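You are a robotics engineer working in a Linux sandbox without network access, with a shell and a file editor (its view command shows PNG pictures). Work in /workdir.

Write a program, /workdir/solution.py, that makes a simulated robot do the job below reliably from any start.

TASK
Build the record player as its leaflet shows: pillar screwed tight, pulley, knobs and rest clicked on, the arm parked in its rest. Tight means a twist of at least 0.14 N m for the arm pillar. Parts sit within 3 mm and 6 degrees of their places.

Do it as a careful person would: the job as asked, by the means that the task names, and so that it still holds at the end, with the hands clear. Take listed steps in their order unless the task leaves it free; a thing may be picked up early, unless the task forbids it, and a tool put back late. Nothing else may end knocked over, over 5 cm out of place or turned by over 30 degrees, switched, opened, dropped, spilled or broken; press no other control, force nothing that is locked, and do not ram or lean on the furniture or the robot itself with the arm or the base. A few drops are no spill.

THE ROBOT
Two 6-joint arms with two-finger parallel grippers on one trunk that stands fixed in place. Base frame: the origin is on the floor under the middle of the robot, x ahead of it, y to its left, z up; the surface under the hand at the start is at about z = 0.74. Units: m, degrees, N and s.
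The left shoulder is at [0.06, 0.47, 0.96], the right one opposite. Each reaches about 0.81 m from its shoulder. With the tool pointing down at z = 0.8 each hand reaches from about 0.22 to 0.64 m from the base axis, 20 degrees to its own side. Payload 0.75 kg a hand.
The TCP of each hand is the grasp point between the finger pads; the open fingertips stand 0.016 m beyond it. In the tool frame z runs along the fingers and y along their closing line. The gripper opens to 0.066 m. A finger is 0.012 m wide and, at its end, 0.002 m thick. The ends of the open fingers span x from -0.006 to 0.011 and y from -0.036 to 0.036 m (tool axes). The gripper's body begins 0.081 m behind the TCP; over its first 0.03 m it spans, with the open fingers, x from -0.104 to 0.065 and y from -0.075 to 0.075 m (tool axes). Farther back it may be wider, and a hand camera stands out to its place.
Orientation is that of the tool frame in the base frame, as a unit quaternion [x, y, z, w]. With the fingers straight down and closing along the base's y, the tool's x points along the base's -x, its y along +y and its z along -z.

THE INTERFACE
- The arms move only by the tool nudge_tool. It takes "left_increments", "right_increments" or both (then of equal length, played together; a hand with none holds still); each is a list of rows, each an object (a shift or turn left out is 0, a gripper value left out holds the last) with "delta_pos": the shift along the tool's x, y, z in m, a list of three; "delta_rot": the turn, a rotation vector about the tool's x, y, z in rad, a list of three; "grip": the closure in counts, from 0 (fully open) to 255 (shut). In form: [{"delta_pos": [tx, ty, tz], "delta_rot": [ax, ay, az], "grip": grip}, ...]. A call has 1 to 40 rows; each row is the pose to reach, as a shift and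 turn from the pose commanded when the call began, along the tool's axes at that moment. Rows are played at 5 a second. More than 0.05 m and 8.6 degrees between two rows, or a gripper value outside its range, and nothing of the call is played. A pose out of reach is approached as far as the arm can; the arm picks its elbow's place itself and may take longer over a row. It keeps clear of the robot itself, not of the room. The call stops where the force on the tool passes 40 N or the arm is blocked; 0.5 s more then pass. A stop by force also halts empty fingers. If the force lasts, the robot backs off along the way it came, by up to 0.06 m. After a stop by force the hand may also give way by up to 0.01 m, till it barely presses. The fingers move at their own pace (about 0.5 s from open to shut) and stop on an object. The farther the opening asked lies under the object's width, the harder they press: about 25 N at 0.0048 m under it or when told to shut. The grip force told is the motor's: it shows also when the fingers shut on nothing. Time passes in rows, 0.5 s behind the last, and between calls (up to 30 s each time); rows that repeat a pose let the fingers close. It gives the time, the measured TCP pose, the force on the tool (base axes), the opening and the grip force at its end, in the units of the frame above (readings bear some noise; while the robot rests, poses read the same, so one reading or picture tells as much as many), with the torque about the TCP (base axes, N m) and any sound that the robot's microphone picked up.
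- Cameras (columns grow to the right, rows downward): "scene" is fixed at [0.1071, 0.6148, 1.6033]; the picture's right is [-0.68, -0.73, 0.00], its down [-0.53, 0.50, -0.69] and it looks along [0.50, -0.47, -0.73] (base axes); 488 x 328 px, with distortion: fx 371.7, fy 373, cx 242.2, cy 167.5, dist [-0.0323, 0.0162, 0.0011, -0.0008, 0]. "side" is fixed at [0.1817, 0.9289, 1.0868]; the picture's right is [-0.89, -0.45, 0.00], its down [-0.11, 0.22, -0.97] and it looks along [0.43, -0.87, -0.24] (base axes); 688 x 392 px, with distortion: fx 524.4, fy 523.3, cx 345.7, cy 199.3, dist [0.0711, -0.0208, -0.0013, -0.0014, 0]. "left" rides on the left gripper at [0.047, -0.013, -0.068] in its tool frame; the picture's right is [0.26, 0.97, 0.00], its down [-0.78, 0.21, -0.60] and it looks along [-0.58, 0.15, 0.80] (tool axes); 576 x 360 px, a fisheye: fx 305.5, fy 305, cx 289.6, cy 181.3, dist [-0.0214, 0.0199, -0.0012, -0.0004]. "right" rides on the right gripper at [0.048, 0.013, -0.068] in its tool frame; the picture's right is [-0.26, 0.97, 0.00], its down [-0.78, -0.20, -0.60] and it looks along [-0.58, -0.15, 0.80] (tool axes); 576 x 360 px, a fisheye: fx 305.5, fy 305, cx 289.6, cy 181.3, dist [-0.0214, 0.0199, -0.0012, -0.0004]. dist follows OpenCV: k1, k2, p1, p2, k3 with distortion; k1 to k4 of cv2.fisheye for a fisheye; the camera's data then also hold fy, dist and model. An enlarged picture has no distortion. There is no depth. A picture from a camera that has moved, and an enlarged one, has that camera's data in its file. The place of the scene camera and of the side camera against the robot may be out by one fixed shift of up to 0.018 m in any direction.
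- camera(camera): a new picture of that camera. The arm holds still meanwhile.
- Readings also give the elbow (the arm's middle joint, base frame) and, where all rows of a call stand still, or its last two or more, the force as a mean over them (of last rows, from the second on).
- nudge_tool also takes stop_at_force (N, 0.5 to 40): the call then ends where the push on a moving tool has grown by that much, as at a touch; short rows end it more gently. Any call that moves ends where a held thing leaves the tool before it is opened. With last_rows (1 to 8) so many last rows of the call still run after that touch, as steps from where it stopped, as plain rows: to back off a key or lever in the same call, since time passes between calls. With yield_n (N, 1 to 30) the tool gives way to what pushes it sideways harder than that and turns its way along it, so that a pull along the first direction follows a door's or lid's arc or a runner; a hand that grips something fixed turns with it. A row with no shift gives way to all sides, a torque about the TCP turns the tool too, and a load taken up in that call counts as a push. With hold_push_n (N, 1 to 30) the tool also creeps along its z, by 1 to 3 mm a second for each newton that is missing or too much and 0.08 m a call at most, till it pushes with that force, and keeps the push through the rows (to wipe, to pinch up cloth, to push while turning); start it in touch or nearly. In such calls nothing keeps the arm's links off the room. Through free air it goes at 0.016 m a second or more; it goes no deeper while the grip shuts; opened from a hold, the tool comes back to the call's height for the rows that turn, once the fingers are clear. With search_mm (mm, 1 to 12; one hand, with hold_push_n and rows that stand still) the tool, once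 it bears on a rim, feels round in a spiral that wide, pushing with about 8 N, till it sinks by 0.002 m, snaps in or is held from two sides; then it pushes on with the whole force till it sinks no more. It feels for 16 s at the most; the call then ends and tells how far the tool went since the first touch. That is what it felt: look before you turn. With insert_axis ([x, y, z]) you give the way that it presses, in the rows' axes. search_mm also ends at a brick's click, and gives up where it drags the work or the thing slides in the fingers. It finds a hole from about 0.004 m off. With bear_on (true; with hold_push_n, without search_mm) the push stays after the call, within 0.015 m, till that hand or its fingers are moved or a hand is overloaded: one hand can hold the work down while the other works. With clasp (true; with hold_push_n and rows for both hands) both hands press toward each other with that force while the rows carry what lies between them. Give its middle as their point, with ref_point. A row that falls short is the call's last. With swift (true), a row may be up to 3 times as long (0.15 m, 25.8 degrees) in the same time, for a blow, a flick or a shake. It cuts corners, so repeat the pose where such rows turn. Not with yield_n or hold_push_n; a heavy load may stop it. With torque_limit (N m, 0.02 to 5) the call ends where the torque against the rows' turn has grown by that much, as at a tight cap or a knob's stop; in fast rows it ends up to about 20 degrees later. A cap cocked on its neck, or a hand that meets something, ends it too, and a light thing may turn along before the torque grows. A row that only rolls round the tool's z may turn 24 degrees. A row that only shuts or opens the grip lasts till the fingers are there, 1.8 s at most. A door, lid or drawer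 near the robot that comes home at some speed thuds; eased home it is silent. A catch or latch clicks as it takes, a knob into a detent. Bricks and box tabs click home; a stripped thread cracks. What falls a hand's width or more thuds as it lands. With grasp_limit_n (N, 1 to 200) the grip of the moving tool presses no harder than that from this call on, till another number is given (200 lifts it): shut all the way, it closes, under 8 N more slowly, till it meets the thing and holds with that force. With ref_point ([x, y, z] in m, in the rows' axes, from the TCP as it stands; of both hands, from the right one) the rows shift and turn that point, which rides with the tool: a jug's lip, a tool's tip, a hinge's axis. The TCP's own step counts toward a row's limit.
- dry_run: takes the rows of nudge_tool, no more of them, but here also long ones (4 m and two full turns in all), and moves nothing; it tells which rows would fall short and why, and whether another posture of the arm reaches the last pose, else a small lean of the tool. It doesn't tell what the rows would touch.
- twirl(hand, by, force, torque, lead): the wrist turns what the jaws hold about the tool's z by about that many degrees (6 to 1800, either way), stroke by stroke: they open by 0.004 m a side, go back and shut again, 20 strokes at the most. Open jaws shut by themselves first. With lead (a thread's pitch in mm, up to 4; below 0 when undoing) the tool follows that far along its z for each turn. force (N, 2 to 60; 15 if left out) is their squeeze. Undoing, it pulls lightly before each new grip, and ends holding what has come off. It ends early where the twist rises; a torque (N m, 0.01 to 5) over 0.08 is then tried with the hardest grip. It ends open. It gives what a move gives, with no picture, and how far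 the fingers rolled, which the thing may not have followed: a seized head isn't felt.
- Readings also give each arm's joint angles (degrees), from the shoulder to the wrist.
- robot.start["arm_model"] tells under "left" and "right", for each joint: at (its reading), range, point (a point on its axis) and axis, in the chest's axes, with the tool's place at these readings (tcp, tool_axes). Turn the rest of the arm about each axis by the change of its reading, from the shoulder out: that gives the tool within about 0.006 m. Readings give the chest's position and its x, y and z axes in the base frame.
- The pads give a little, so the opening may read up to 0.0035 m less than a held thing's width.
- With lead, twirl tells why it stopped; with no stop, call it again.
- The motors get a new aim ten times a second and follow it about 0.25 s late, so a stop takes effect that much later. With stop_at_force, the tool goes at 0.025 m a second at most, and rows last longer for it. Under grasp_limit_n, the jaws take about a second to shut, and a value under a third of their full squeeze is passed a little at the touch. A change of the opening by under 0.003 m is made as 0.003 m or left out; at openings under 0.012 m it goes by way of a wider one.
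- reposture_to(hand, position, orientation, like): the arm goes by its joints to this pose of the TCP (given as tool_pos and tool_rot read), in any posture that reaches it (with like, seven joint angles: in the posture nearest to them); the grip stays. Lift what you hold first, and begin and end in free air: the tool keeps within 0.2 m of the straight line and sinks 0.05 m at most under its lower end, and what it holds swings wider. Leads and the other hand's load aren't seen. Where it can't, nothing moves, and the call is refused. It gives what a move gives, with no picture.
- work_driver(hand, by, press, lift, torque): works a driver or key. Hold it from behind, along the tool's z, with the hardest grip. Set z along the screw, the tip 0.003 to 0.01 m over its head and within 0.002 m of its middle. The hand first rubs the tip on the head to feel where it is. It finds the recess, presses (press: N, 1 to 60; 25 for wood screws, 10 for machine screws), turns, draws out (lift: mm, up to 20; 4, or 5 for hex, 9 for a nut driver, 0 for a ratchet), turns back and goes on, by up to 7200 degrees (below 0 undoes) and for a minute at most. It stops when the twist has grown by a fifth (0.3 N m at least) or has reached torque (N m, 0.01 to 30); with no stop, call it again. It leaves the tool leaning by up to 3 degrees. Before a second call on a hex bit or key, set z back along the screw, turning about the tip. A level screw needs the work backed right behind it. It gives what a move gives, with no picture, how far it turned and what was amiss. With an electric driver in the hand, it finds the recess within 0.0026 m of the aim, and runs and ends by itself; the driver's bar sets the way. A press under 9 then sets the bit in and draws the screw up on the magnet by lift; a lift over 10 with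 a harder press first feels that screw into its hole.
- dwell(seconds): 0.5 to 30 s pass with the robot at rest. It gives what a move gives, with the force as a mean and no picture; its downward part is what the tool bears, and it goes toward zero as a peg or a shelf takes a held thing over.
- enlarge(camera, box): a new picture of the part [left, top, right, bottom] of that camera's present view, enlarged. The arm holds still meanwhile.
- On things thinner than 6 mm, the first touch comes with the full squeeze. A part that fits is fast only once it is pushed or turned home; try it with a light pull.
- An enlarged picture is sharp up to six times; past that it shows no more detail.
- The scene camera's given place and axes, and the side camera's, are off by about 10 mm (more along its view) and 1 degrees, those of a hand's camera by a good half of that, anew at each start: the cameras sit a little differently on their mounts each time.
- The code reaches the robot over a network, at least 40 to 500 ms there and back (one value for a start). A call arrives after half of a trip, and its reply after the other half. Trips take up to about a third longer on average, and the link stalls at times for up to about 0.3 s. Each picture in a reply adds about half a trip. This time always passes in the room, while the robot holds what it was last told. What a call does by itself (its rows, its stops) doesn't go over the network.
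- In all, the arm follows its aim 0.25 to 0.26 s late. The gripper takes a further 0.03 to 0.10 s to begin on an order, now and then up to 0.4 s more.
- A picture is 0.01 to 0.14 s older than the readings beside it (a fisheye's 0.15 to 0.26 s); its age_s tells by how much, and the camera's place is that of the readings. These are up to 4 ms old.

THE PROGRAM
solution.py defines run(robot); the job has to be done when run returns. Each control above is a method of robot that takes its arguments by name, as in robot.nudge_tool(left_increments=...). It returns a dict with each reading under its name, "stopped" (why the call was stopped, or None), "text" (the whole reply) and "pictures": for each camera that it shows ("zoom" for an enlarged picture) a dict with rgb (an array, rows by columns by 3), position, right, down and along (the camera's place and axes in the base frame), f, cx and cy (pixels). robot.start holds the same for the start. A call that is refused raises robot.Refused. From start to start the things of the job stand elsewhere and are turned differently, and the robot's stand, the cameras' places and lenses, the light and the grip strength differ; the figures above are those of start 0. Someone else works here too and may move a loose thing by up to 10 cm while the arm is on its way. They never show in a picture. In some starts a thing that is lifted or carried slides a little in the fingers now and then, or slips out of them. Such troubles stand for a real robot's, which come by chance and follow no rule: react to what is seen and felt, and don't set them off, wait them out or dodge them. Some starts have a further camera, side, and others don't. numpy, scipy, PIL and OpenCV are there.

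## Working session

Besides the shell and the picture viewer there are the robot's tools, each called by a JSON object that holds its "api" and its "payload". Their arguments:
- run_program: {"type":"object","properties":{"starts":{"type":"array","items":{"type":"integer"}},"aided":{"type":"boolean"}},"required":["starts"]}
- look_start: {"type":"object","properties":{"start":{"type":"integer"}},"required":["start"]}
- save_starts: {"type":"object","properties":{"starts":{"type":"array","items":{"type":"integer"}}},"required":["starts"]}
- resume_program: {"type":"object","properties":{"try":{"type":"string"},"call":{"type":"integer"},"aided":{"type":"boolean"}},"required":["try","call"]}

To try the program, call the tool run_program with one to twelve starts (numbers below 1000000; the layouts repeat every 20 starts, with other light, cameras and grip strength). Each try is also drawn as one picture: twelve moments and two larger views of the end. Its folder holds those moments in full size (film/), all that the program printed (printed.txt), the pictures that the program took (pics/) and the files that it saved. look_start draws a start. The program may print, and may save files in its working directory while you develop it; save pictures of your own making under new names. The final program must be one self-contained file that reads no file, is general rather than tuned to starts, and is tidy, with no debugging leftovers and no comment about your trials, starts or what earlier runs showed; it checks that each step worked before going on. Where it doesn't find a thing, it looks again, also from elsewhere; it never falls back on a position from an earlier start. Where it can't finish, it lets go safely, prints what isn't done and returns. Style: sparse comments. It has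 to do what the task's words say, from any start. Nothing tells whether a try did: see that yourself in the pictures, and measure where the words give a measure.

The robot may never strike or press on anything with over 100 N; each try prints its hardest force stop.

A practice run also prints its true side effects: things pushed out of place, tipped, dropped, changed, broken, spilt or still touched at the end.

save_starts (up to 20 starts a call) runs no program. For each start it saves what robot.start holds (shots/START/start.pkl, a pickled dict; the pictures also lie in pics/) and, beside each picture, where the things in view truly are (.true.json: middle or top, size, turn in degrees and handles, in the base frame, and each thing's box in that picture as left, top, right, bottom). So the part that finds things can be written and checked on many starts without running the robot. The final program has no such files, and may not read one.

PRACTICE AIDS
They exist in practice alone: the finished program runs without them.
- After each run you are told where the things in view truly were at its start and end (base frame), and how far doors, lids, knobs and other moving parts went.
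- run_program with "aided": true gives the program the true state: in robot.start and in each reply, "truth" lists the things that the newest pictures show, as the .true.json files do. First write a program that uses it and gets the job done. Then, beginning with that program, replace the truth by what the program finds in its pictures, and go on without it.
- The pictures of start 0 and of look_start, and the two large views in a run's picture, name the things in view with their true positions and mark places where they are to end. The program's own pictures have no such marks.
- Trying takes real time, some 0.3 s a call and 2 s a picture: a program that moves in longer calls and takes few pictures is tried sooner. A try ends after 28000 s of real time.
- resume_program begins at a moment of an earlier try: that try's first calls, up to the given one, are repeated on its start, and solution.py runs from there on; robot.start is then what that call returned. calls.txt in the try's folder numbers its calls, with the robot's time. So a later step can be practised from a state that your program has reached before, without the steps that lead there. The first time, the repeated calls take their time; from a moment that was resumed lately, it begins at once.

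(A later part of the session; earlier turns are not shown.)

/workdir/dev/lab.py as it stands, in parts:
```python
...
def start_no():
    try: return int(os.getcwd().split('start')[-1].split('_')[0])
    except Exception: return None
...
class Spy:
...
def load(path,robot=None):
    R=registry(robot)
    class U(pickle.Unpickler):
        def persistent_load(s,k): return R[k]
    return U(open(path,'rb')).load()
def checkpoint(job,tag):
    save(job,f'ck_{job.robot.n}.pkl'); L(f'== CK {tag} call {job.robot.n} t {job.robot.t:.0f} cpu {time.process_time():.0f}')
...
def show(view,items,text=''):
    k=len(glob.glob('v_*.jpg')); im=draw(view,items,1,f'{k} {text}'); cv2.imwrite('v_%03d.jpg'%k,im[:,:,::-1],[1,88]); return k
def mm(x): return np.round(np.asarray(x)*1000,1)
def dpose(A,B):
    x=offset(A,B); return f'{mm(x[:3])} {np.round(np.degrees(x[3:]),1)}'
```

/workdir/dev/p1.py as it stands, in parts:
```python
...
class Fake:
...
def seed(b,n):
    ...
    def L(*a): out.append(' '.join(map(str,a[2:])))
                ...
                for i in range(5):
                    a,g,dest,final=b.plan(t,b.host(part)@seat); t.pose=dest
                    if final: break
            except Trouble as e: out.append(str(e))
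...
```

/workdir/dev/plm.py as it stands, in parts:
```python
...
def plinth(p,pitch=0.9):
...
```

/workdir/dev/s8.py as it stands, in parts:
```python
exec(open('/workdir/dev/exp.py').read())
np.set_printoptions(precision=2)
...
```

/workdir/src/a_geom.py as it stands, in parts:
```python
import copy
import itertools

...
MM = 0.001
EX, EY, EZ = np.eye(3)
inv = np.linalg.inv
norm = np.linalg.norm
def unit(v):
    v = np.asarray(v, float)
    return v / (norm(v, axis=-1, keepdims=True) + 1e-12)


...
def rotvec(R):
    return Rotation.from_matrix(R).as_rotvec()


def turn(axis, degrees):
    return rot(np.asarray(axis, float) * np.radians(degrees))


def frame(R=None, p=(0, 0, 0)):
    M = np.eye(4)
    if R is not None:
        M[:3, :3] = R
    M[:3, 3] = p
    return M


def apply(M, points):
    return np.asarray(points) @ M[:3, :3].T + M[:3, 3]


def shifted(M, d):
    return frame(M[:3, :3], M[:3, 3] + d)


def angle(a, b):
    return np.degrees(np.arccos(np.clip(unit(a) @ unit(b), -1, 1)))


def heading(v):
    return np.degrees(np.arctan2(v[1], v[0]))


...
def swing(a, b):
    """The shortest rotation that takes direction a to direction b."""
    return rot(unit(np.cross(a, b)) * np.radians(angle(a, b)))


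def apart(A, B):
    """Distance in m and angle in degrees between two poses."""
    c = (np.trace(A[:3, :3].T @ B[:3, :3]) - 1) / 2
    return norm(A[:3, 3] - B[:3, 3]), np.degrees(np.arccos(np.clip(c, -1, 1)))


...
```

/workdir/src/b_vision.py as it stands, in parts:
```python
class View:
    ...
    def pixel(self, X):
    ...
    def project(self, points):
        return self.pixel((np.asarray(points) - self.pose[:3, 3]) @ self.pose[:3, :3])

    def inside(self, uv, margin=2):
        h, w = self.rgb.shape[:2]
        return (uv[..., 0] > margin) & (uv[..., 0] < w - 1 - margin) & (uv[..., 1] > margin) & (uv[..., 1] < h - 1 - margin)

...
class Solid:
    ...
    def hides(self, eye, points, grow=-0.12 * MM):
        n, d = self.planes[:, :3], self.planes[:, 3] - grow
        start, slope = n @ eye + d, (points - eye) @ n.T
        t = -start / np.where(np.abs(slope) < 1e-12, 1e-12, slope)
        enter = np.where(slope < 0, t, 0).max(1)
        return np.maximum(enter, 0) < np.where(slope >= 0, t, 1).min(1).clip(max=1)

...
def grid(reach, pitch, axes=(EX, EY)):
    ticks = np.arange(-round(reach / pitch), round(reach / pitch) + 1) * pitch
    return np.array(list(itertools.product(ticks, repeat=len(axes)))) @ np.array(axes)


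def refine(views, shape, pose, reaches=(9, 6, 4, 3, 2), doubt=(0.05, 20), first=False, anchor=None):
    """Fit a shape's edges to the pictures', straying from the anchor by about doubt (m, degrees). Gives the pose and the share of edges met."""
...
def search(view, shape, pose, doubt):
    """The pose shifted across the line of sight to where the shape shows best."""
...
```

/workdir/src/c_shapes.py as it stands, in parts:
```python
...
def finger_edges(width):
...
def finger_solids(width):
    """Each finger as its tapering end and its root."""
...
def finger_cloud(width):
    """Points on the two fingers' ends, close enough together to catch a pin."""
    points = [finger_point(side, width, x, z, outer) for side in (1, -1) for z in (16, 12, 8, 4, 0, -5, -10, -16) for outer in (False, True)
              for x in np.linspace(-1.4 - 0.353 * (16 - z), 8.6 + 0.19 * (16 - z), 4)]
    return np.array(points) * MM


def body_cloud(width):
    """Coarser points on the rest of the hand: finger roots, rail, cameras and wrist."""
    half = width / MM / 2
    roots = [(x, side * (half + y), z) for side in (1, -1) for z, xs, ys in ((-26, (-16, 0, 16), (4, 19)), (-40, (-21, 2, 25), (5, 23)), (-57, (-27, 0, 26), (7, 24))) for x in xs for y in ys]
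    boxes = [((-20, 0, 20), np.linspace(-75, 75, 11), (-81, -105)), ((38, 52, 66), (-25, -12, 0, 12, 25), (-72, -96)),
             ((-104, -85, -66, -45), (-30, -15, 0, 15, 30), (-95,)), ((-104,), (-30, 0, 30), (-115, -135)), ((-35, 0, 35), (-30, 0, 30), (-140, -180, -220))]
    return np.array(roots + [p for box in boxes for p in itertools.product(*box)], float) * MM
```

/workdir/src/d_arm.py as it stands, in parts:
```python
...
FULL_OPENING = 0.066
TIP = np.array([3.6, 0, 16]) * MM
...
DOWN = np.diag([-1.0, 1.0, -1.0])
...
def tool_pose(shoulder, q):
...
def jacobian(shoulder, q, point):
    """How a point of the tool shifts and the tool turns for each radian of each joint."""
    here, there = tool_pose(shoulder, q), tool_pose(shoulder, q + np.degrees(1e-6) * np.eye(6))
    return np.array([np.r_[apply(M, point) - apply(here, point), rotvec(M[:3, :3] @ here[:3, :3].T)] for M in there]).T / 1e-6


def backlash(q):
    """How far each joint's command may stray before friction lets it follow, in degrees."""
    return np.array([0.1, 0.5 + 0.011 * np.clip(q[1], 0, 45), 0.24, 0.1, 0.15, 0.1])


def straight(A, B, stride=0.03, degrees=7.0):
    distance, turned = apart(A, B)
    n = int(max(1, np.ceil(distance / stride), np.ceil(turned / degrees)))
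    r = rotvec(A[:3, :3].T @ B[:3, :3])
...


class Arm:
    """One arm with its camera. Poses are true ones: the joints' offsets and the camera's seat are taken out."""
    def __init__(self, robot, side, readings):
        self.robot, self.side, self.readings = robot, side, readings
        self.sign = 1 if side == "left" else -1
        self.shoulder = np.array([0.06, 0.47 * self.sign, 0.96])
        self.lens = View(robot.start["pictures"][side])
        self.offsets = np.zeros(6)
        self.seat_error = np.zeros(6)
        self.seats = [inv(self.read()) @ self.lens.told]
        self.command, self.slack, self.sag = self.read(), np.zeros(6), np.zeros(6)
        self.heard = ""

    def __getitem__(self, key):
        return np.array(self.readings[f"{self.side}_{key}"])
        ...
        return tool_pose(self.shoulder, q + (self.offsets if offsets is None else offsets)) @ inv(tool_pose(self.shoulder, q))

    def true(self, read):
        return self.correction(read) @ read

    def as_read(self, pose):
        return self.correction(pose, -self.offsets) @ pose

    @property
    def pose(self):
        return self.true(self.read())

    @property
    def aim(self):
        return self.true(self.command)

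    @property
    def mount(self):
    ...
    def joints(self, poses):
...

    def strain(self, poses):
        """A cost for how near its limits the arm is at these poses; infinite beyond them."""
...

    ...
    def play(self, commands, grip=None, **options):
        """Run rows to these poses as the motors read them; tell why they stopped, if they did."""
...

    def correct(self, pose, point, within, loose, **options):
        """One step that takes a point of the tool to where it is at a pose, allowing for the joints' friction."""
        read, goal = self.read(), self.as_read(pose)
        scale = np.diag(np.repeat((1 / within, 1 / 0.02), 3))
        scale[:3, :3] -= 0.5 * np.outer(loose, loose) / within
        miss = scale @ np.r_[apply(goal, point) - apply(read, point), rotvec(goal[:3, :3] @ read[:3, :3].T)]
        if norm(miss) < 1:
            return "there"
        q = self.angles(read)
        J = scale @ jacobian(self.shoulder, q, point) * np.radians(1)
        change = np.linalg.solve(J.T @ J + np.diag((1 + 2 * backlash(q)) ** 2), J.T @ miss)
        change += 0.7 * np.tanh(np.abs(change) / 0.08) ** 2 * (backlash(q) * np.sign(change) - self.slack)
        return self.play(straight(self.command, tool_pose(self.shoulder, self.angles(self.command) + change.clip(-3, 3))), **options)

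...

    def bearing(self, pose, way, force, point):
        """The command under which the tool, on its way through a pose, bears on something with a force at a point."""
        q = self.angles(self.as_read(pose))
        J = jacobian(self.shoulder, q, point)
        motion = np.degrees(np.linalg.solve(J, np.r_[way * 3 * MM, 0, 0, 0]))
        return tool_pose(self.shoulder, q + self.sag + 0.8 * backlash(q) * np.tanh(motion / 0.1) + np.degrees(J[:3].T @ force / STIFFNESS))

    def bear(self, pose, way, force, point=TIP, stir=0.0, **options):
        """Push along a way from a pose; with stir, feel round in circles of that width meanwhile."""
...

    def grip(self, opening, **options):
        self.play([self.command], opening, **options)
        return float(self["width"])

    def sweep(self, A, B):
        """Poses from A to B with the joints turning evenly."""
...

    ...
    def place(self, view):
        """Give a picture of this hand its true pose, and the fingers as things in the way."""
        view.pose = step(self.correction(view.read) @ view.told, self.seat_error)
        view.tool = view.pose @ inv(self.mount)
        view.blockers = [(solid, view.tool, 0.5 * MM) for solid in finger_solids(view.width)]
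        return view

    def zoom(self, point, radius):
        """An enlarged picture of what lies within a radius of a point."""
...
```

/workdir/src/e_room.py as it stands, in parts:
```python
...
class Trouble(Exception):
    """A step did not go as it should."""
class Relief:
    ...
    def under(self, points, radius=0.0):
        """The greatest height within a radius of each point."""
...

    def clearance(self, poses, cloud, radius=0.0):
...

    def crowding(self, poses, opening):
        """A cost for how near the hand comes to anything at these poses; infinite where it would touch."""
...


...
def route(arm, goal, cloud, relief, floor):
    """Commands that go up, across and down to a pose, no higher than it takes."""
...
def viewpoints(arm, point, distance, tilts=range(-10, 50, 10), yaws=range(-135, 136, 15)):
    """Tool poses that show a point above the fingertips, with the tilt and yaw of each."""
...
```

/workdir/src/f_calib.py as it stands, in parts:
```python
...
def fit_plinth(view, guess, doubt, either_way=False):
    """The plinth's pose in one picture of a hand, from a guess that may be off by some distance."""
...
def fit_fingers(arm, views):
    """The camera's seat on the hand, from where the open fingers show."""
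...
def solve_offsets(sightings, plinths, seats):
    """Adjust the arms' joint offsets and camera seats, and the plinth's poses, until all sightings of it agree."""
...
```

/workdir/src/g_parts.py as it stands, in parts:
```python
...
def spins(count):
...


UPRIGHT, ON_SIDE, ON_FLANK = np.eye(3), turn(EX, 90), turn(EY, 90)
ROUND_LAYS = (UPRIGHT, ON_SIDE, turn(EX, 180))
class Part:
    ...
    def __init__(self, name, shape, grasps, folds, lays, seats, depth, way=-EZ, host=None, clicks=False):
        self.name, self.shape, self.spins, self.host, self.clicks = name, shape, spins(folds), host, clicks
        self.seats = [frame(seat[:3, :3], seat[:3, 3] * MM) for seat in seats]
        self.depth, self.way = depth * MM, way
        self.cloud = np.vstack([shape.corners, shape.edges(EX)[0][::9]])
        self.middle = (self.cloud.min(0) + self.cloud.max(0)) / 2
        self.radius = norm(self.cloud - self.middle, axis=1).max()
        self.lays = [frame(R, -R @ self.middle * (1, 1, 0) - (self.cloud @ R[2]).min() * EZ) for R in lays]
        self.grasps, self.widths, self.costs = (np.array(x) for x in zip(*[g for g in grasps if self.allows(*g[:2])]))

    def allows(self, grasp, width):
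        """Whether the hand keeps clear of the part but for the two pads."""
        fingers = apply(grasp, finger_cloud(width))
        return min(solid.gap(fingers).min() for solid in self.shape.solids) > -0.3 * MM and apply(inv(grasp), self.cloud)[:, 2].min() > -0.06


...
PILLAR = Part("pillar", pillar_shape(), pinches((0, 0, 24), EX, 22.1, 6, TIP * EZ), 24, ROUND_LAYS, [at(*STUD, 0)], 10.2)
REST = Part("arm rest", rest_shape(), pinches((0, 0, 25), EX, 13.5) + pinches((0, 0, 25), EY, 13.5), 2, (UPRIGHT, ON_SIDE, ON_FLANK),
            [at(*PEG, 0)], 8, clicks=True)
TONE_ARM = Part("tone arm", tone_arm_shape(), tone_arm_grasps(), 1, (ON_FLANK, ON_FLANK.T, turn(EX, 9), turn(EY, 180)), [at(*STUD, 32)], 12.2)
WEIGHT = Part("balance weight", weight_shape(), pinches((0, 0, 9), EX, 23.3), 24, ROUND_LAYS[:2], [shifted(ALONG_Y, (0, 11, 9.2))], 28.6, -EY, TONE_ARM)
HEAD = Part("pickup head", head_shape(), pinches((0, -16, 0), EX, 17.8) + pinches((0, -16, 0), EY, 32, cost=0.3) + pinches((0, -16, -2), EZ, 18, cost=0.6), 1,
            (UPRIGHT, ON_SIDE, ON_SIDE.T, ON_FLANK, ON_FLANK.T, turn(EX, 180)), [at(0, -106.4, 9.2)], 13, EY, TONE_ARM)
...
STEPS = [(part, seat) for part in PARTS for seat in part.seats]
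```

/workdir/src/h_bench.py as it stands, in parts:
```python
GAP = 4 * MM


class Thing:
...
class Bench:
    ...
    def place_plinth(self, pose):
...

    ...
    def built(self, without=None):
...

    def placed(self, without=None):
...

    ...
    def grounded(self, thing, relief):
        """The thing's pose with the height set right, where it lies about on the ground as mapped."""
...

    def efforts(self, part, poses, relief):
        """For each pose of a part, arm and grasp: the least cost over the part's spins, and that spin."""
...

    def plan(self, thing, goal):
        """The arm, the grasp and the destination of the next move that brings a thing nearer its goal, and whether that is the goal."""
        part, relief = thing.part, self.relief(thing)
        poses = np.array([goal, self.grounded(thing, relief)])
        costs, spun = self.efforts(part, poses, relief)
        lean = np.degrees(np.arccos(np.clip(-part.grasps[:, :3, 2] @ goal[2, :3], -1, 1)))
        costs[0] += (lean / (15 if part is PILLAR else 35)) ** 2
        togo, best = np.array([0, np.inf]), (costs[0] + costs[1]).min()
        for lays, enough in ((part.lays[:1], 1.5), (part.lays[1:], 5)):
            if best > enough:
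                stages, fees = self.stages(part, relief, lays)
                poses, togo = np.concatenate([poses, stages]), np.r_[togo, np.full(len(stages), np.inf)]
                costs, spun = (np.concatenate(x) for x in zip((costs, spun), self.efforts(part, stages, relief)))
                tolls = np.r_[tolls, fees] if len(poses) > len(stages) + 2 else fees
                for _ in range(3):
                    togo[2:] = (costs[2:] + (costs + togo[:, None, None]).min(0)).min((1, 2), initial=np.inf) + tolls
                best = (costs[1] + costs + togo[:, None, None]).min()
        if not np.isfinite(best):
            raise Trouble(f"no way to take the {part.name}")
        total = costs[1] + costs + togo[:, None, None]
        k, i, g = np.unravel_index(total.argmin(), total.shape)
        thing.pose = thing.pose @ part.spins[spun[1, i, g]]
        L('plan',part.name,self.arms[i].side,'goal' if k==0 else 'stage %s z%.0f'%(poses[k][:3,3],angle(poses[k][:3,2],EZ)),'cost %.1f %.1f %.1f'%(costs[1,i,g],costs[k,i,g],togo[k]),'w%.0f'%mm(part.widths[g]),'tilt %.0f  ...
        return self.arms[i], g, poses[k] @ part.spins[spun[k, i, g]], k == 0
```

```bash
cd /workdir; python - <<'E'
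p='src/d_arm.py'; s=open(p).read()
old=s[s.index("    def correct("):s.index("    def bearing(")]
new='''    def correct(self, pose, point=TIP, within=0.3 * MM):
        """One step that takes a point of the tool to where it is at a pose, allowing for the joints' friction."""
        read, goal = self.read(), self.as_read(pose)
        scale, q = np.repeat((1 / within, 1 / 0.015), 3), self.angles(read)
        miss = scale * np.r_[apply(goal, point) - apply(read, point), rotvec(goal[:3, :3] @ read[:3, :3].T)]
        J = scale[:, None] * jacobian(self.shoulder, q, point) * np.radians(1)
        change = np.linalg.solve(J.T @ J + np.diag((0.5 + 1.5 * backlash(q)) ** 2), J.T @ miss)
        change += 0.7 * np.tanh(np.abs(change) / 0.1) ** 2 * (backlash(q) * np.sign(change) - self.slack)
        return self.play(straight(self.command, tool_pose(self.shoulder, self.angles(self.command) + change.clip(-6, 6)), 0.008, 3))

    def miss(self, pose, point=TIP):
        return apply(pose, point) - apply(self.pose, point)

    def feed(self, pose, way, point=TIP, slow=0.0, stride=2 * MM):
        """Creep up to a pose along a way, keeping to that line, in short strides over the last slow stretch; tell whether it got there."""
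        pushes = []
        for _ in range(int(slow / stride) + 14):
            left = self.miss(pose, point) @ way
            if left < 0.7 * MM and pushes:
                return True
            asked = left if left < 1.4 * stride else np.clip(0.5 * (left - slow), stride, 0.015)
            if self.correct(shifted(pose, -way * (left - asked)), point):
                return False
            pushes.append(-self["force"] @ way)
            L('     feed',mm(self.miss(pose,point)@way),'side',mm(norm(np.cross(self.miss(pose,point),way))),'F %.1f'%pushes[-1],self.robot.n) #dbg
            if left - self.miss(pose, point) @ way > 0.6 * asked and pushes[-1] < np.median(pushes) + 2:
                self.tare()
            elif pushes[-1] > max(np.median(pushes[:3]), 0) + 4:
                return False
        return False

    def tare(self):
        """Note how far the joints hang from their command in free air."""
        self.sag = (self.sag + self.angles(self.command) - self.angles(self.read()) - self.slack) / 2

'''
s=s.replace(old,new)
s=s.replace('''        self.heard = ""
''','''        self.heard = ""
        self.load, self.held, self.pinch = None, None, FULL_OPENING
''')
s=s.replace('''    def grip(self''','''    def relax(self):
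        return self.bear(self.pose, np.zeros(3), 0)

    def grip(self''')
s=s.replace('''        view.blockers = [(solid, view.tool, 0.5 * MM) for solid in finger_solids(view.width)]
''','''        view.blockers = [(solid, view.tool, 0.5 * MM) for solid in finger_solids(view.width if self.load is None else self.pinch)]
''')
open(p,'w').write(s)

p='src/g_parts.py'; s=open(p).read()
s=s.replace('''    def allows(''','''        turns = [(np.eye(3), 0)] + [(turn(axis, a), abs(a) / 20) for axis in np.eye(3) for a in (-22, -12, 12, 22) if folds < 3 or axis[1]]
        self.slops = [(frame(R, self.middle - R @ self.middle), cost) for R, cost in turns[:1 if name == "tone arm" else None]]

    def allows('''.lstrip('\n')).replace("self.allows(*g[:2])]))\n\n","self.allows(*g[:2])]))\n")
open(p,'w').write(s)

p='src/h_bench.py'; s=open(p).read()
old=s[s.index("    def plan("):]
new='''    def starts(self, thing, relief):
        """For each arm and grasp: the least cost of taking the thing where it lies, and the turn of its frame for that."""
        slops, fees = (np.array(x) for x in zip(*thing.part.slops))
        costs, spun = self.efforts(thing.part, self.grounded(thing, relief) @ slops, relief)
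        costs += fees[:, None, None]
        k = costs.argmin(0)
        return costs.min(0), slops[k] @ thing.part.spins[np.take_along_axis(spun, k[None], 0)[0]]

    def plan(self, thing, goal):
        """The next move that brings a thing nearer its goal, by way of other places and grasps where it has to."""
        part, relief = thing.part, self.relief(thing)
        start, turns = self.starts(thing, relief)
        poses, togo, tolls = goal[None], np.zeros(1), np.zeros(0)
        costs, spun = self.efforts(part, poses, relief)
        lean = np.degrees(np.arccos(np.clip(-part.grasps[:, :3, 2] @ goal[2, :3], -1, 1)))
        costs += (lean / (15 if part is PILLAR else 35)) ** 2
        for lays, enough in ((part.lays[:1], 1.5), (part.lays[1:], 5)):
            if (start + costs + togo[:, None, None]).min() > enough and np.isfinite(start.min()):
                stages, fees = self.stages(part, relief, lays)
                poses, togo, tolls = np.concatenate([poses, stages]), np.r_[togo, fees + np.inf], np.r_[tolls, fees]
                costs, spun = (np.concatenate(x) for x in zip((costs, spun), self.efforts(part, stages, relief)))
                for _ in range(4):
                    togo[1:] = (costs[1:] + (costs + togo[:, None, None]).min(0)).min((1, 2), initial=np.inf) + tolls
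        total = start + costs + togo[:, None, None]
        if not np.isfinite(total.min()):
            raise Trouble(f"no way to take the {part.name}")
        k, i, g = np.unravel_index(total.argmin(), total.shape)
        move = Move(self.arms[i], turns[i, g], part.grasps[g], part.widths[g], poses[k] @ part.spins[spun[k, i, g]], k == 0)
        L('plan',part.name,self.arms[i].side,'goal' if k==0 else 'stage %s z%.0f'%(poses[k][:3,3],angle(poses[k][:3,2],EZ)),'cost %.1f %.1f %.1f'%(start[i,g],costs[k,i,g],togo[k]),'w%.0f'%mm(part.widths[g]),'tilt %.0f %.0f'%(angle((thing.pose@move.turn@move.grasp)[:3,2],-EZ),angle((move.end@move.grasp)[:3,2],-EZ))) #dbg
        return move
'''
s=s.replace(old,new).replace("GAP = 4 * MM\n",'GAP = 4 * MM\nMove = collections.namedtuple("Move", "arm turn grasp width end final")\n')
open(p,'w').write(s)
p='src/a_geom.py'; s=open(p).read(); s=s.replace("import copy\n","import collections\nimport copy\n"); open(p,'w').write(s)
p='src/b_vision.py'; s=open(p).read()
s+='''

def crossing(views, points, fallback, doubt):
    """The point nearest the lines of sight to these points, kept within about a doubt of the fallback."""
    across = [np.eye(3) - np.outer(ray, ray) for ray in (unit(p - view.pose[:3, 3]) for view, p in zip(views, points))]
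    weight = (0.3 * MM / doubt) ** 2
    return np.linalg.solve(sum(across) + weight * np.eye(3), sum(Q @ p for Q, p in zip(across, points)) + weight * fallback)


def track(views, shape, pose, point, doubt, degrees):
    """Find a shape again in close pictures, within a doubt of where a point of it is expected. Gives the pose and the share of edges met."""
    fits = [refine([view], shape, search(view, shape, pose, doubt), (10, 8, 6), (0.002, degrees))[0] for view in views]
    expected = apply(pose, point)
    pose = shifted(pose, crossing(views, [apply(fit, point) for fit in fits], expected, doubt / 3) - expected)
    pose = refine(views, shape, pose, (14, 10, 8, 6, 5), (doubt / 3, degrees))[0]
    return pose, float(np.mean([refine([view], shape, pose, (5, 4), (0.3 * MM, 0.2))[1] for view in views]))
'''
open(p,'w').write(s)
p='dev/p1.py'; s=open(p).read(); s=s.replace("a,g,dest,final=b.plan(t,b.host(part)@seat); t.pose=dest\n                    if final","m=b.plan(t,b.host(part)@seat); t.pose=m.end\n                    if m.final"); open(p,'w').write(s)
E
cat > src/j_hands.py <<'E'
class Hands(Bench):
    """Looking at things, taking them and putting them down."""

    def __init__(self, robot):
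        readings = dict(robot.start)
        super().__init__([Arm(robot, side, readings) for side in ("left", "right")])
        self.robot, self.active = robot, None

    def nearest_arm(self, point):
        return min(self.arms, key=lambda arm: norm(arm.shoulder - point))

    def park(self, arm):
        self.go(arm, frame(turn(EZ, -20 * arm.sign) @ DOWN, (0.33, 0.42 * arm.sign, 1.0)))
        self.active = None

    def go(self, arm, pose, opening=None):
        """Travel to a pose over everything on the table, once the other arm is out of the way."""
        if self.active not in (None, arm):
            self.park(self.active)
        self.active = arm
        cloud = OPEN_HAND if arm.load is None else np.vstack([finger_cloud(arm.pinch), body_cloud(arm.pinch), apply(arm.held, arm.load.part.cloud)])
        for _ in range(3):
            stopped = arm.play(route(arm, pose, cloud, self.relief(arm.load), 0.865 if arm.load is None else 0.805), opening)
            if stopped:
                raise Trouble(stopped)
            if max(np.divide(apart(arm.pose, pose), (0.02, 4))) < 1:
                return
            L('  resync',dpose(pose,arm.pose)) #dbg
            arm.command = arm.read()
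        raise Trouble("the arm does not get where it is sent")

    def standpoints(self, arm, thing):
        """Two poses that show a thing closely from well apart."""
        relief, point = self.relief(thing), thing.middle
        poses, _, yaw = viewpoints(arm, point, 0.125 + 1.3 * thing.part.radius)
        rays = unit((poses @ arm.mount)[:, :3, 3] - point)
        lines = point + rays[:, None] * np.arange(0.012, 0.12, 0.004)[:, None]
        hidden = (lines[..., 2] - relief.under(lines, 4 * MM)).min(1) < 0
        cost = arm.strain(poses) + 20 * (rays[:, 2] - 0.85) ** 2 + (yaw / 150) ** 2 + 3 * hidden
        cost[relief.clearance(poses, OPEN_HAND, 0.02) < 0.022] = np.inf
        pairs = cost[:, None] + cost + 12 * np.maximum(0, rays @ rays.T - 0.72) + ((yaw[:, None] - yaw) / 200) ** 2
        if not np.isfinite(pairs.min()):
            raise Trouble(f"the {thing.part.name} is out of reach")
        return sorted(poses[list(np.unravel_index(pairs.argmin(), pairs.shape))], key=lambda pose: apart(pose, arm.pose)[1])

    def screen(self, view, without=None):
        """Let the things near the middle of a picture hide what lies behind them."""
        for shape, pose in self.placed(without)[1:]:
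            if view.inside(view.project(apply(pose, shape.corners)), -100).any() and shape is not LEAFLET:
                view.blockers += [(solid, pose, -0.8 * MM) for solid in shape.solids if solid.paint != "green"]
        return view

    def locate(self, arm, thing, wide=None):
        """Measure a thing's pose from two sides; tell whether it is about where it was expected."""
        part, views = thing.part, []
        for pose in self.standpoints(arm, thing):
            self.go(arm, pose, FULL_OPENING)
            views.append(arm.zoom(thing.middle, part.radius + 0.02))
            if wide is not None:
                wide.append(arm.view(WIDE))
        pose, met = max((track(views, part.shape, guess, part.middle, 0.016, 8) for guess in self.guesses(thing)), key=lambda fit: fit[1])
        L('locate',part.name,'met %.2f'%met,dpose(thing.pose,pose),[show(v,[(part.shape,pose)],part.name) for v in views]) #dbg
        if met > 0.5:
            thing.pose = pose
        return met > 0.5

    def guesses(self, thing):
        return [thing.pose]

    def pick(self, thing, move):
        arm, part, relief = move.arm, thing.part, self.relief(thing)
        approach, wide = move.turn @ move.grasp, min(FULL_OPENING, move.width + 0.03)
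        backs = self.grounded(thing, relief) @ approach @ np.array([frame(None, -d * EZ) for d in np.arange(0.032, 0.09, 0.01)])
        k = np.argmax(relief.clearance(backs, np.vstack([finger_cloud(wide), body_cloud(wide)]), 8 * MM) > 0.012)
        self.go(arm, thing.pose @ approach @ frame(None, -(0.032 + 0.01 * k) * EZ), wide)
        view = arm.zoom(thing.middle, part.radius + 0.008)
        pose, met = track([view], part.shape, thing.pose, part.middle, 0.006, 2)
        L('pregrasp met %.2f'%met,dpose(thing.pose,pose),show(view,[(part.shape,pose)],'pre')) #dbg
        if met < 0.5:
            raise Trouble(f"the {part.name} is no longer there")
        thing.pose = pose
        tool = pose @ approach
        roomy = np.isfinite(relief.crowding(self.grounded(thing, relief) @ approach, move.width + 4 * GAP))
        arm.grip(min(FULL_OPENING, move.width + (4.2 if roomy else 2.4) * GAP))
        arrived = arm.feed(tool, tool[:3, 2], slow=4 * MM, stride=2.5 * MM)
        L('at grasp',arrived,dpose(tool,arm.pose)) #dbg
        if not arrived and arm.miss(tool) @ tool[:3, 2] > 3.5 * MM:
            raise Trouble(f"the fingers do not get round the {part.name}")
        arm.grip(0)
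        width = arm.grip(0)
        if abs(width + MM - move.width) > 2.5 * MM:
            raise Trouble(f"the grasp missed the {part.name}")
        astray = arm.miss(tool) @ arm.pose[:3, :3] * (1, 0, 1)
        arm.load, arm.pinch, arm.held = thing, move.width, shifted(inv(move.grasp), astray)
        self.ensure(arm.bear(shifted(arm.pose, 0.03 * EZ), EZ, 0))
        self.gauge(arm)

    @staticmethod
    def ensure(stopped):
        if stopped:
            raise Trouble(stopped)

    def gauge(self, arm):
        """Measure how the load sits in the fingers."""
        part = arm.load.part
        view = arm.zoom(apply(arm.pose @ arm.held, part.middle), part.radius + 0.008)
        pivot = frame(None, TIP - 4 * MM * EZ)
        best = (None, 0)
        for doubt, degrees in ((0.003, 0), (0.008, 0), (0.008, 12), (0.008, -12), (0.008, 25), (0.008, -25)):
            guess = view.tool @ pivot @ frame(turn(EY, degrees)) @ inv(pivot) @ arm.held
            pose, met = refine([view], part.shape, search(view, part.shape, guess, doubt), (14, 10, 8, 6, 4), (doubt / 3, 4), anchor=guess)
            best = max(best, (pose, met), key=lambda fit: fit[1])
            if best[1] > 0.68:
                break
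        L('held met %.2f'%best[1],dpose(view.tool@arm.held,best[0]),'mid',mm(apply(inv(view.tool)@best[0],part.middle)),'w',arm['width'],show(view,[(part.shape,best[0]),(finger_edges(arm.pinch),view.tool)],'held')) #dbg
        if best[1] < 0.45 or arm["width"] < arm.pinch - 4 * MM:
            raise Trouble(f"the {part.name} has slipped")
        arm.held = inv(view.tool) @ best[0]

    def lay(self, arm, end):
        """Put the load down, by feel."""
        self.go(arm, shifted(end @ inv(arm.held), 0.022 * EZ))
        self.gauge(arm)
        arm.feed(shifted(end @ inv(arm.held), -8 * MM * EZ), -EZ, apply(arm.held, arm.load.part.middle), slow=0.013)
        self.release(arm)

    def release(self, arm):
        """Ease off, open and draw back."""
        arm.relax()
        thing, relief = arm.load, self.relief(arm.load)
        thing.pose = arm.pose @ arm.held
        roomy = np.isfinite(relief.crowding(shifted(arm.pose, 3 * MM * EZ), arm.pinch + 4 * GAP))
        arm.grip(min(FULL_OPENING, arm.pinch + (4.2 if roomy else 2.4) * GAP))
        arm.load = None
        self.withdraw(arm)

    @staticmethod
    def withdraw(arm):
        back = -arm.pose[:3, 2]
        arm.bear(shifted(arm.pose, 0.035 * back), back, 0)
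E
cat > src/k_fit.py <<'E'
class Fitter(Hands):
    """Putting parts onto the plinth."""

    def peeks(self, arm, tool, target):
        """Two poses near a tool pose from which the camera sees a target past the load."""
        relief = self.relief(arm.load)
        shifts = np.array([(x, y, z) for x, y in grid(0.15, 0.025)[:, :2] for z in (0.012, 0.03, 0.05)])
        poses = np.array([shifted(tool, shift) for shift in shifts])
        cloud = np.vstack([finger_cloud(arm.pinch), body_cloud(arm.pinch), apply(arm.held, arm.load.part.cloud)])
        cost = arm.strain(poses) + norm(shifts, axis=1) / 0.03 + np.where(relief.clearance(poses, cloud, 0.012) > 0.014, 0, np.inf)
        points = apply(inv(poses[0]), target[None]) - ((shifts - shifts[0]) @ tool[:3, :3])[:, None]
        seen = arm.lens.inside(arm.lens.pixel(apply(inv(arm.mount), points)), 25)
        for solid, place in [(s, np.eye(4)) for s in finger_solids(arm.pinch)] + [(s, arm.held) for s in arm.load.part.shape.solids]:
            seen &= ~solid.hides(apply(inv(place), arm.mount[:3, 3]), apply(inv(place), points).reshape(-1, 3), 1.5 * MM).reshape(seen.shape)
        rays = unit((poses @ arm.mount)[:, :3, 3] - target.mean(0))
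        lines = target.mean(0) + rays[:, None] * np.arange(0.016, 0.1, 0.004)[:, None]
        cost += 12 * (1 - seen.mean(1)) + 6 * ((lines[..., 2] - relief.under(lines)).min(1) < 0)
        pairs = cost[:, None] + cost + np.maximum(0, 22 - np.degrees(np.arccos(np.clip(rays @ rays.T, -1, 1)))) / 3
        if not np.isfinite(pairs.min()):
            raise Trouble("the place cannot be seen")
        return sorted(poses[list(np.unravel_index(pairs.argmin(), pairs.shape))], key=lambda pose: -apart(pose, tool)[0])

    def aim(self, arm, seat):
        """Measure the host from near where the hand will work, and the load once more; gives the host's pose."""
        part = arm.load.part
        host = self.host(part)
        mouth = seat[:3, 3] - part.way * part.depth
        target = apply(host, mouth + 5 * MM * np.vstack([np.eye(3), -np.eye(3)]))
        close, wide = [], []
        for pose in self.peeks(arm, host @ frame(seat[:3, :3], mouth) @ inv(arm.held), target):
            self.go(arm, pose)
            close.append(arm.zoom(target.mean(0), 0.032))
            wide.append(arm.view(WIDE))
            for view in (close[-1], wide[-1]):
                view.blockers += [(solid, view.tool @ arm.held, 1.5 * MM) for solid in part.shape.solids]
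        self.gauge(arm)
        self.refit_plinth(wide)
        host = self.host(part)
        shape = self.built() if part.host is None else part.host.shape
        near = shape.around(mouth, 0.03)
        pose, met = track(close, near, host, mouth, 0.005, 0.15 if part.host is None else 1)
        L('aim met %.2f'%met,mm(apply(pose,mouth)-apply(host,mouth)),dpose(host,pose),[show(v,[(near,pose)],'aim') for v in close]) #dbg
        if met < 0.4:
            raise Trouble(f"the place for the {part.name} does not show")
        return pose

    def refit_plinth(self, views, without=None):
        shape = self.built(without)
        pose = refine(views, shape, self.plinth, (8, 6, 4, 3, 2), (0.002, 0.5))[0]
        met = np.mean([refine([view], shape, pose, (3, 2), (0.3 * MM, 0.1))[1] for view in views])
        L('plinth met %.2f'%met,dpose(self.plinth,pose),[show(v,[(shape,pose)],'plinth') for v in views[:1]]) #dbg
        if met > 0.45:
            self.place_plinth(pose)
        return met > 0.45

    def enter(self, arm, home, way, depth, lead_in=3 * MM):
        """Bring the load's mouth over its pin and feel it on."""
        mouth, across = arm.held[:3, 3], swing(EZ, way * np.sign(way[2] + 1e-9))
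        self.go(arm, shifted(home, -way * (depth + 0.016) + 0.004 * EZ))
        for x, y in ((0, 0), (1, 0), (-0.5, 0.87), (-0.5, -0.87)):
            line = shifted(home, across @ (x, y, 0) * 1.3 * MM)
            arm.feed(shifted(line, -way * (depth - lead_in - MM)), way, mouth, slow=lead_in + 6 * MM)
            self.where(arm,home,way,'  fed') #dbg
            for force in (2, 4):
                left = arm.miss(line, mouth) @ way
                if left > depth - lead_in:
                    self.ensure(arm.bear(shifted(line, -way * (left - MM)), way, force, mouth, stir=1.2 * MM))
                    self.where(arm,home,way,'  stirred') #dbg
            miss = arm.miss(home, mouth)
            if miss @ way < depth - lead_in and norm(np.cross(miss, way)) < 3 * MM:
                return
            self.ensure(arm.bear(shifted(line, -way * (depth + 0.01)), -way, 0, mouth))
        raise Trouble(f"the {arm.load.part.name} does not go onto its place")

    def push_home(self, arm, home, way):
        """Push harder and harder till the load clicks or is home."""
        part, mouth = arm.load.part, arm.held[:3, 3]
        arm.heard = ""
        for force in (3, 6, 9, 13, 17, 21, 25):
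            for _ in range(12):
                left = arm.miss(home, mouth) @ way
                self.ensure(arm.bear(shifted(arm.pose, way * np.clip(left, 0, 3 * MM)), way, force, mouth))
                self.where(arm,home,way,'  push %d'%force) #dbg
                if left - arm.miss(home, mouth) @ way < MM or "snap" in arm.heard:
                    break
            if "snap" in arm.heard or (force > 8 and not part.clicks and arm.miss(home, mouth) @ way < 1.5 * MM):
                return True
        return False

    def where(self,a,home,way,tag): #dbg
        m=a.miss(home,a.held[:3,3]); L(tag,'left',mm(m@way),'side',mm(m-way*(m@way)),'ang %.1f'%apart(home,a.pose)[1],'F',a['force'],'T',a['torque'],'w',a['width'],a.heard,self.robot.n) #dbg

    def strokes(self, arm, axis, tools):
        """For each tool pose on the pillar: how far it can be turned back, and forward, about an axis."""
        angles = np.arange(-330, 331, 10)
        turned = (axis @ np.array([frame(turn(EZ, -a)) for a in angles]) @ inv(axis)) @ tools[:, None]
        free = (arm.strain(turned) < 0.9) & np.isfinite(self.relief(arm.load).crowding(turned, arm.pinch + 3 * GAP))
        roll = arm.joints(turned)[0][..., 5]
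        free[:, 34:] &= np.abs(np.diff(roll[:, 33:])) < 40
        free[:, :33] &= np.abs(np.diff(roll[:, :34])) < 40
        return 10 * np.cumprod(free[:, 32::-1], 1).sum(1) * free[:, 33], 10 * np.cumprod(free[:, 34:], 1).sum(1)

    def twist(self, arm, axis, degrees, pace, limit):
        """Turn the held pillar on about its axis, following the thread; tell whether the twist rose to the limit."""
        start, mouth = arm.pose, arm.held[:3, 3]
        poses = [axis @ frame(turn(EZ, -a), -a / 360 * LEAD * EZ) @ inv(axis) @ start for a in np.arange(pace, degrees + 1e-6, pace)]
        commands = [arm.bearing(pose, 0 * EZ, -2 * axis[:3, 2], mouth) for pose in poses]
        stopped = arm.play(commands + commands[-1:], torque_limit=limit)
        L('  twist',degrees,stopped,'by',np.degrees(rotvec(arm.pose[:3,:3]@start[:3,:3].T))[2].round(1),'z',mm(apply(inv(axis)@arm.pose,mouth)),'T',arm['torque'],'F',arm['force'],'w',arm['width'],arm.heard,self.robot.n) #dbg
        return stopped

    def screw(self, arm, axis):
        part = arm.load.part
        for _ in range(40):
            forward = self.strokes(arm, axis, arm.pose[None])[1][0]
            if forward and self.twist(arm, axis, forward, 8, 0.2):
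                return
            height = apply(inv(axis) @ arm.pose, arm.held[:3, 3])[2]
            tools = (axis @ frame(None, max(height, 0) * EZ) @ part.spins[::2, None] @ part.grasps).reshape(-1, 4, 4)
            tools = tools[(tools[:, 2, 2] < -0.85) & np.isfinite(arm.strain(tools))]
            forward = self.strokes(arm, axis, tools)[1]
            tool = tools[(forward * (1 + 2 * (-1 - tools[:, 2, 2]))).argmax()]
            arm.relax()
            arm.grip(arm.pinch + 4 * GAP)
            arm.play([arm.as_read(shifted(M, 0.012 * axis[:3, 2])) for M in [arm.pose] + [arm.true(M) for M in arm.sweep(arm.read(), arm.as_read(tool))]])
            arm.feed(tool, -axis[:3, 2])
            arm.grip(0)
            arm.grip(0)
            arm.held = inv(arm.pose) @ axis @ frame(None, max(height, 0) * EZ)

    def inspect(self, arm, thing, seat):
        """Look at a part that should be in its seat; gives how far off it is, in m and degrees."""
        wide = []
        thing.seat = None
        if not self.locate(arm, thing, wide):
            return np.inf, np.inf
        self.refit_plinth(wide)
        found = inv(self.host(thing.part)) @ thing.pose
        thing.seat = inv(self.plinth) @ thing.pose
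        error = min((apart(found, seat @ spun) for spun in thing.part.spins), key=lambda e: e[1])
        error = error[0], (angle(found[:3, 2], seat[:3, 2]) if len(thing.part.spins) > 2 else error[1])
        L('SEAT',thing.part.name,mm(found[:3,3]),mm(found[:3,3]-seat[:3,3]),'%.1f deg'%error[1]) #dbg
        return error

    def fit(self, thing, seat):
        part = thing.part
        for _ in range(6):
            self.locate(self.nearest_arm(thing.middle), thing)
            move = self.plan(thing, self.host(part) @ seat)
            if move.arm is not self.active:
                self.locate(move.arm, thing)
                move = self.plan(thing, self.host(part) @ seat)
            self.pick(thing, move)
            if move.final:
                break
            if part is TONE_ARM and move.end[2, 3] > PLATE:
                self.mount(move.arm, inv(self.plinth) @ move.end)
            else:
                self.lay(move.arm, move.end)
            checkpoint(self,'staged') #dbg
        checkpoint(self,'picked') #dbg
        self.mount(move.arm, inv(self.host(part)) @ move.end)
        self.inspect(move.arm, thing, seat)
        checkpoint(self,'done') #dbg

    def mount(self, arm, seat):
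        part = arm.load.part
        host = self.aim(arm, seat)
        home, way = host @ seat @ inv(arm.held), host[:3, :3] @ part.way
        self.enter(arm, home, way, part.depth, 1.5 * MM if part is PILLAR else 3 * MM)
        checkpoint(self,'entered') #dbg
        if part is PILLAR:
            self.screw(arm, host @ seat)
            checkpoint(self,'tight') #dbg
        else:
            self.push_home(arm, home, way)
        self.release(arm)
E
python - <<'E'
p='/workdir/src/b_vision.py'; s=open(p).read()
s=s.replace('''    @property
    def corners(self):''','''    def around(self, point, radius):
        """The same thing with only its edges near a point."""
        s, keep = copy.copy(self), norm(self.points - point, axis=1) < radius
        s.points, s.tangents, s.facing = self.points[keep], self.tangents[keep], self.facing[keep]
        s.limbs = [(at, r[k], z[k]) for at, r, z in self.limbs for k in [norm(apply(at, np.outer(z, EZ)) - point, axis=1) < radius]]
        return s

    @property
    def corners(self):''')
open(p,'w').write(s)
p='/workdir/src/g_parts.py'; s=open(p).read(); s=s.replace("UPRIGHT, ON_SIDE, ON_FLANK =","LEAD = 2.4 * MM\nUPRIGHT, ON_SIDE, ON_FLANK ="); open(p,'w').write(s)
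E
cat > dev/exp.py <<'E'
exec(open('/workdir/dev/p1.py').read().split("if __name__")[0])
class Seeded(Fitter):
    def calibrate(s):
        seed(s,start_no()); s.fresh=set(map(id,s.things))
        for t in s.things: t.fresh=True
        for a in s.arms: s.active=None; s.park(a)
        plinths=[s.plinth]; S=[]; seats={}
        for a in s.arms:
            V=[]
            for k,(wy,wt,d) in enumerate([(0,20,0.33),(-60,30,0.27),(-120,10,0.3),(60,30,0.27),(120,10,0.3),(0,0,0.26)]):
                P,tilt,yaw=viewpoints(a,plinths[0][:3,3],d)
                cost=a.strain(P)*3+((yaw-wy)/30)**2+((tilt-wt)/20)**2+np.where(s.relief().clearance(P,OPEN_HAND,0.03)>0.04,0,np.inf)
                if not np.isfinite(cost.min()): continue
                s.go(a,P[cost.argmin()],FULL_OPENING); v=a.view(WIDE); V.append(v)
                if k==0: a.seat_error,met=fit_fingers(a,V); seats[a]=a.seat_error; a.place(v)
                M,met=fit_plinth(v,plinths[0],0.06 if k<2 else 0.03); L(a.side,k,'met %.2f'%met)
                if met>0.58:
                    if not S: plinths=[M]
                    S.append((a,v,inv(v.pose)@M,0)); plinths=solve_offsets(S,plinths,seats)
            seats[a],met=fit_fingers(a,V); plinths=solve_offsets(S,plinths,seats)
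        s.plinth=plinths[0]; s.board=shifted(s.board,(0,0,s.plinth[2,3]-PLATE)); L('plinth',dpose(np.eye(4),s.plinth))
    def guesses(s,t):
        M=t.pose; c=t.middle; p=t.part
        if not t.fresh: return [M]
        t.fresh=False
        if p is REST: Rs=[turn(EZ,h)@M[:3,:3]@turn(EZ,r) for h in range(0,360,20) for r in(0,90)]
        elif p is WEIGHT: Rs=[turn(EZ,h)@M[:3,:3] for h in(0,90)]
        elif p is TONE_ARM: Rs=[turn(EZ,h)@turn(EZ,heading(M[:3,0]+M[:3,2]*(abs(M[2,0])>0.7)))@R for h in(0,90,180,270) for R in ((ON_FLANK,ON_FLANK.T) if abs(M[2,2])<0.7 else (turn(EX,7),))]
        elif p is HEAD: Rs=[turn(EZ,h)@M[:3,:3] for h in(0,90,180,270)]
        elif M[2,2]<0.7: Rs=[turn(EZ,h)@M[:3,:3] for h in range(0,360,20)]
        else: return [M]
        return [frame(R,c-R@p.middle) for R in Rs]
    def find(s,part): return [t for t in s.things if t.part is part and t.seat is None][0]
def resume(robot,run,n):
    spy=Spy(robot,n); j=load(f'/workdir/runs/{run}/ck_{n}.pkl',spy)
    R=j.arms[0].readings; old=[a.read() for a in j.arms]; R.update(spy.dwell(seconds=0.5))
    for o,a in zip(old,j.arms): L('resync',dpose(o,a.read())); a.command=a.read()@inv(o)@a.command
    return spy,j
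def guarded(f):
    try: f()
    except Exception: L(traceback.format_exc()[-700:])
E
cat > solution.py <<'E'
exec(open('/workdir/dev/exp.py').read())
def run(robot):
    j=Seeded(Spy(robot)); j.calibrate(); checkpoint(j,'cal')
    def f():
        for part,seat in STEPS[5:]: j.fit(j.find(part),seat)
    guarded(f)
E
python dev/p1.py 6 16 | grep -E "rest|---"
```

```text
[('pulley', 96), ('idler wheel', 96), ('knob', 96), ('platter', 40), ('pillar', 64), ('arm rest', 192), ('tone arm', 558), ('balance weight', 96), ('pickup head', 192)]
--- 6
arm rest 1s right stage [ 0.415 -0.165  0.75 ] z0 cost 1.7 1.3 3.0 w14 tilt 30 60 | right stage [0.295 0.    0.74 ] z0 cost 0.0 0.0 1.5 w14 tilt 0 0 | left goal cost 0.0 0.0 0.0 w14 tilt 0 0
--- 16
arm rest 0s no way to take the arm rest
```

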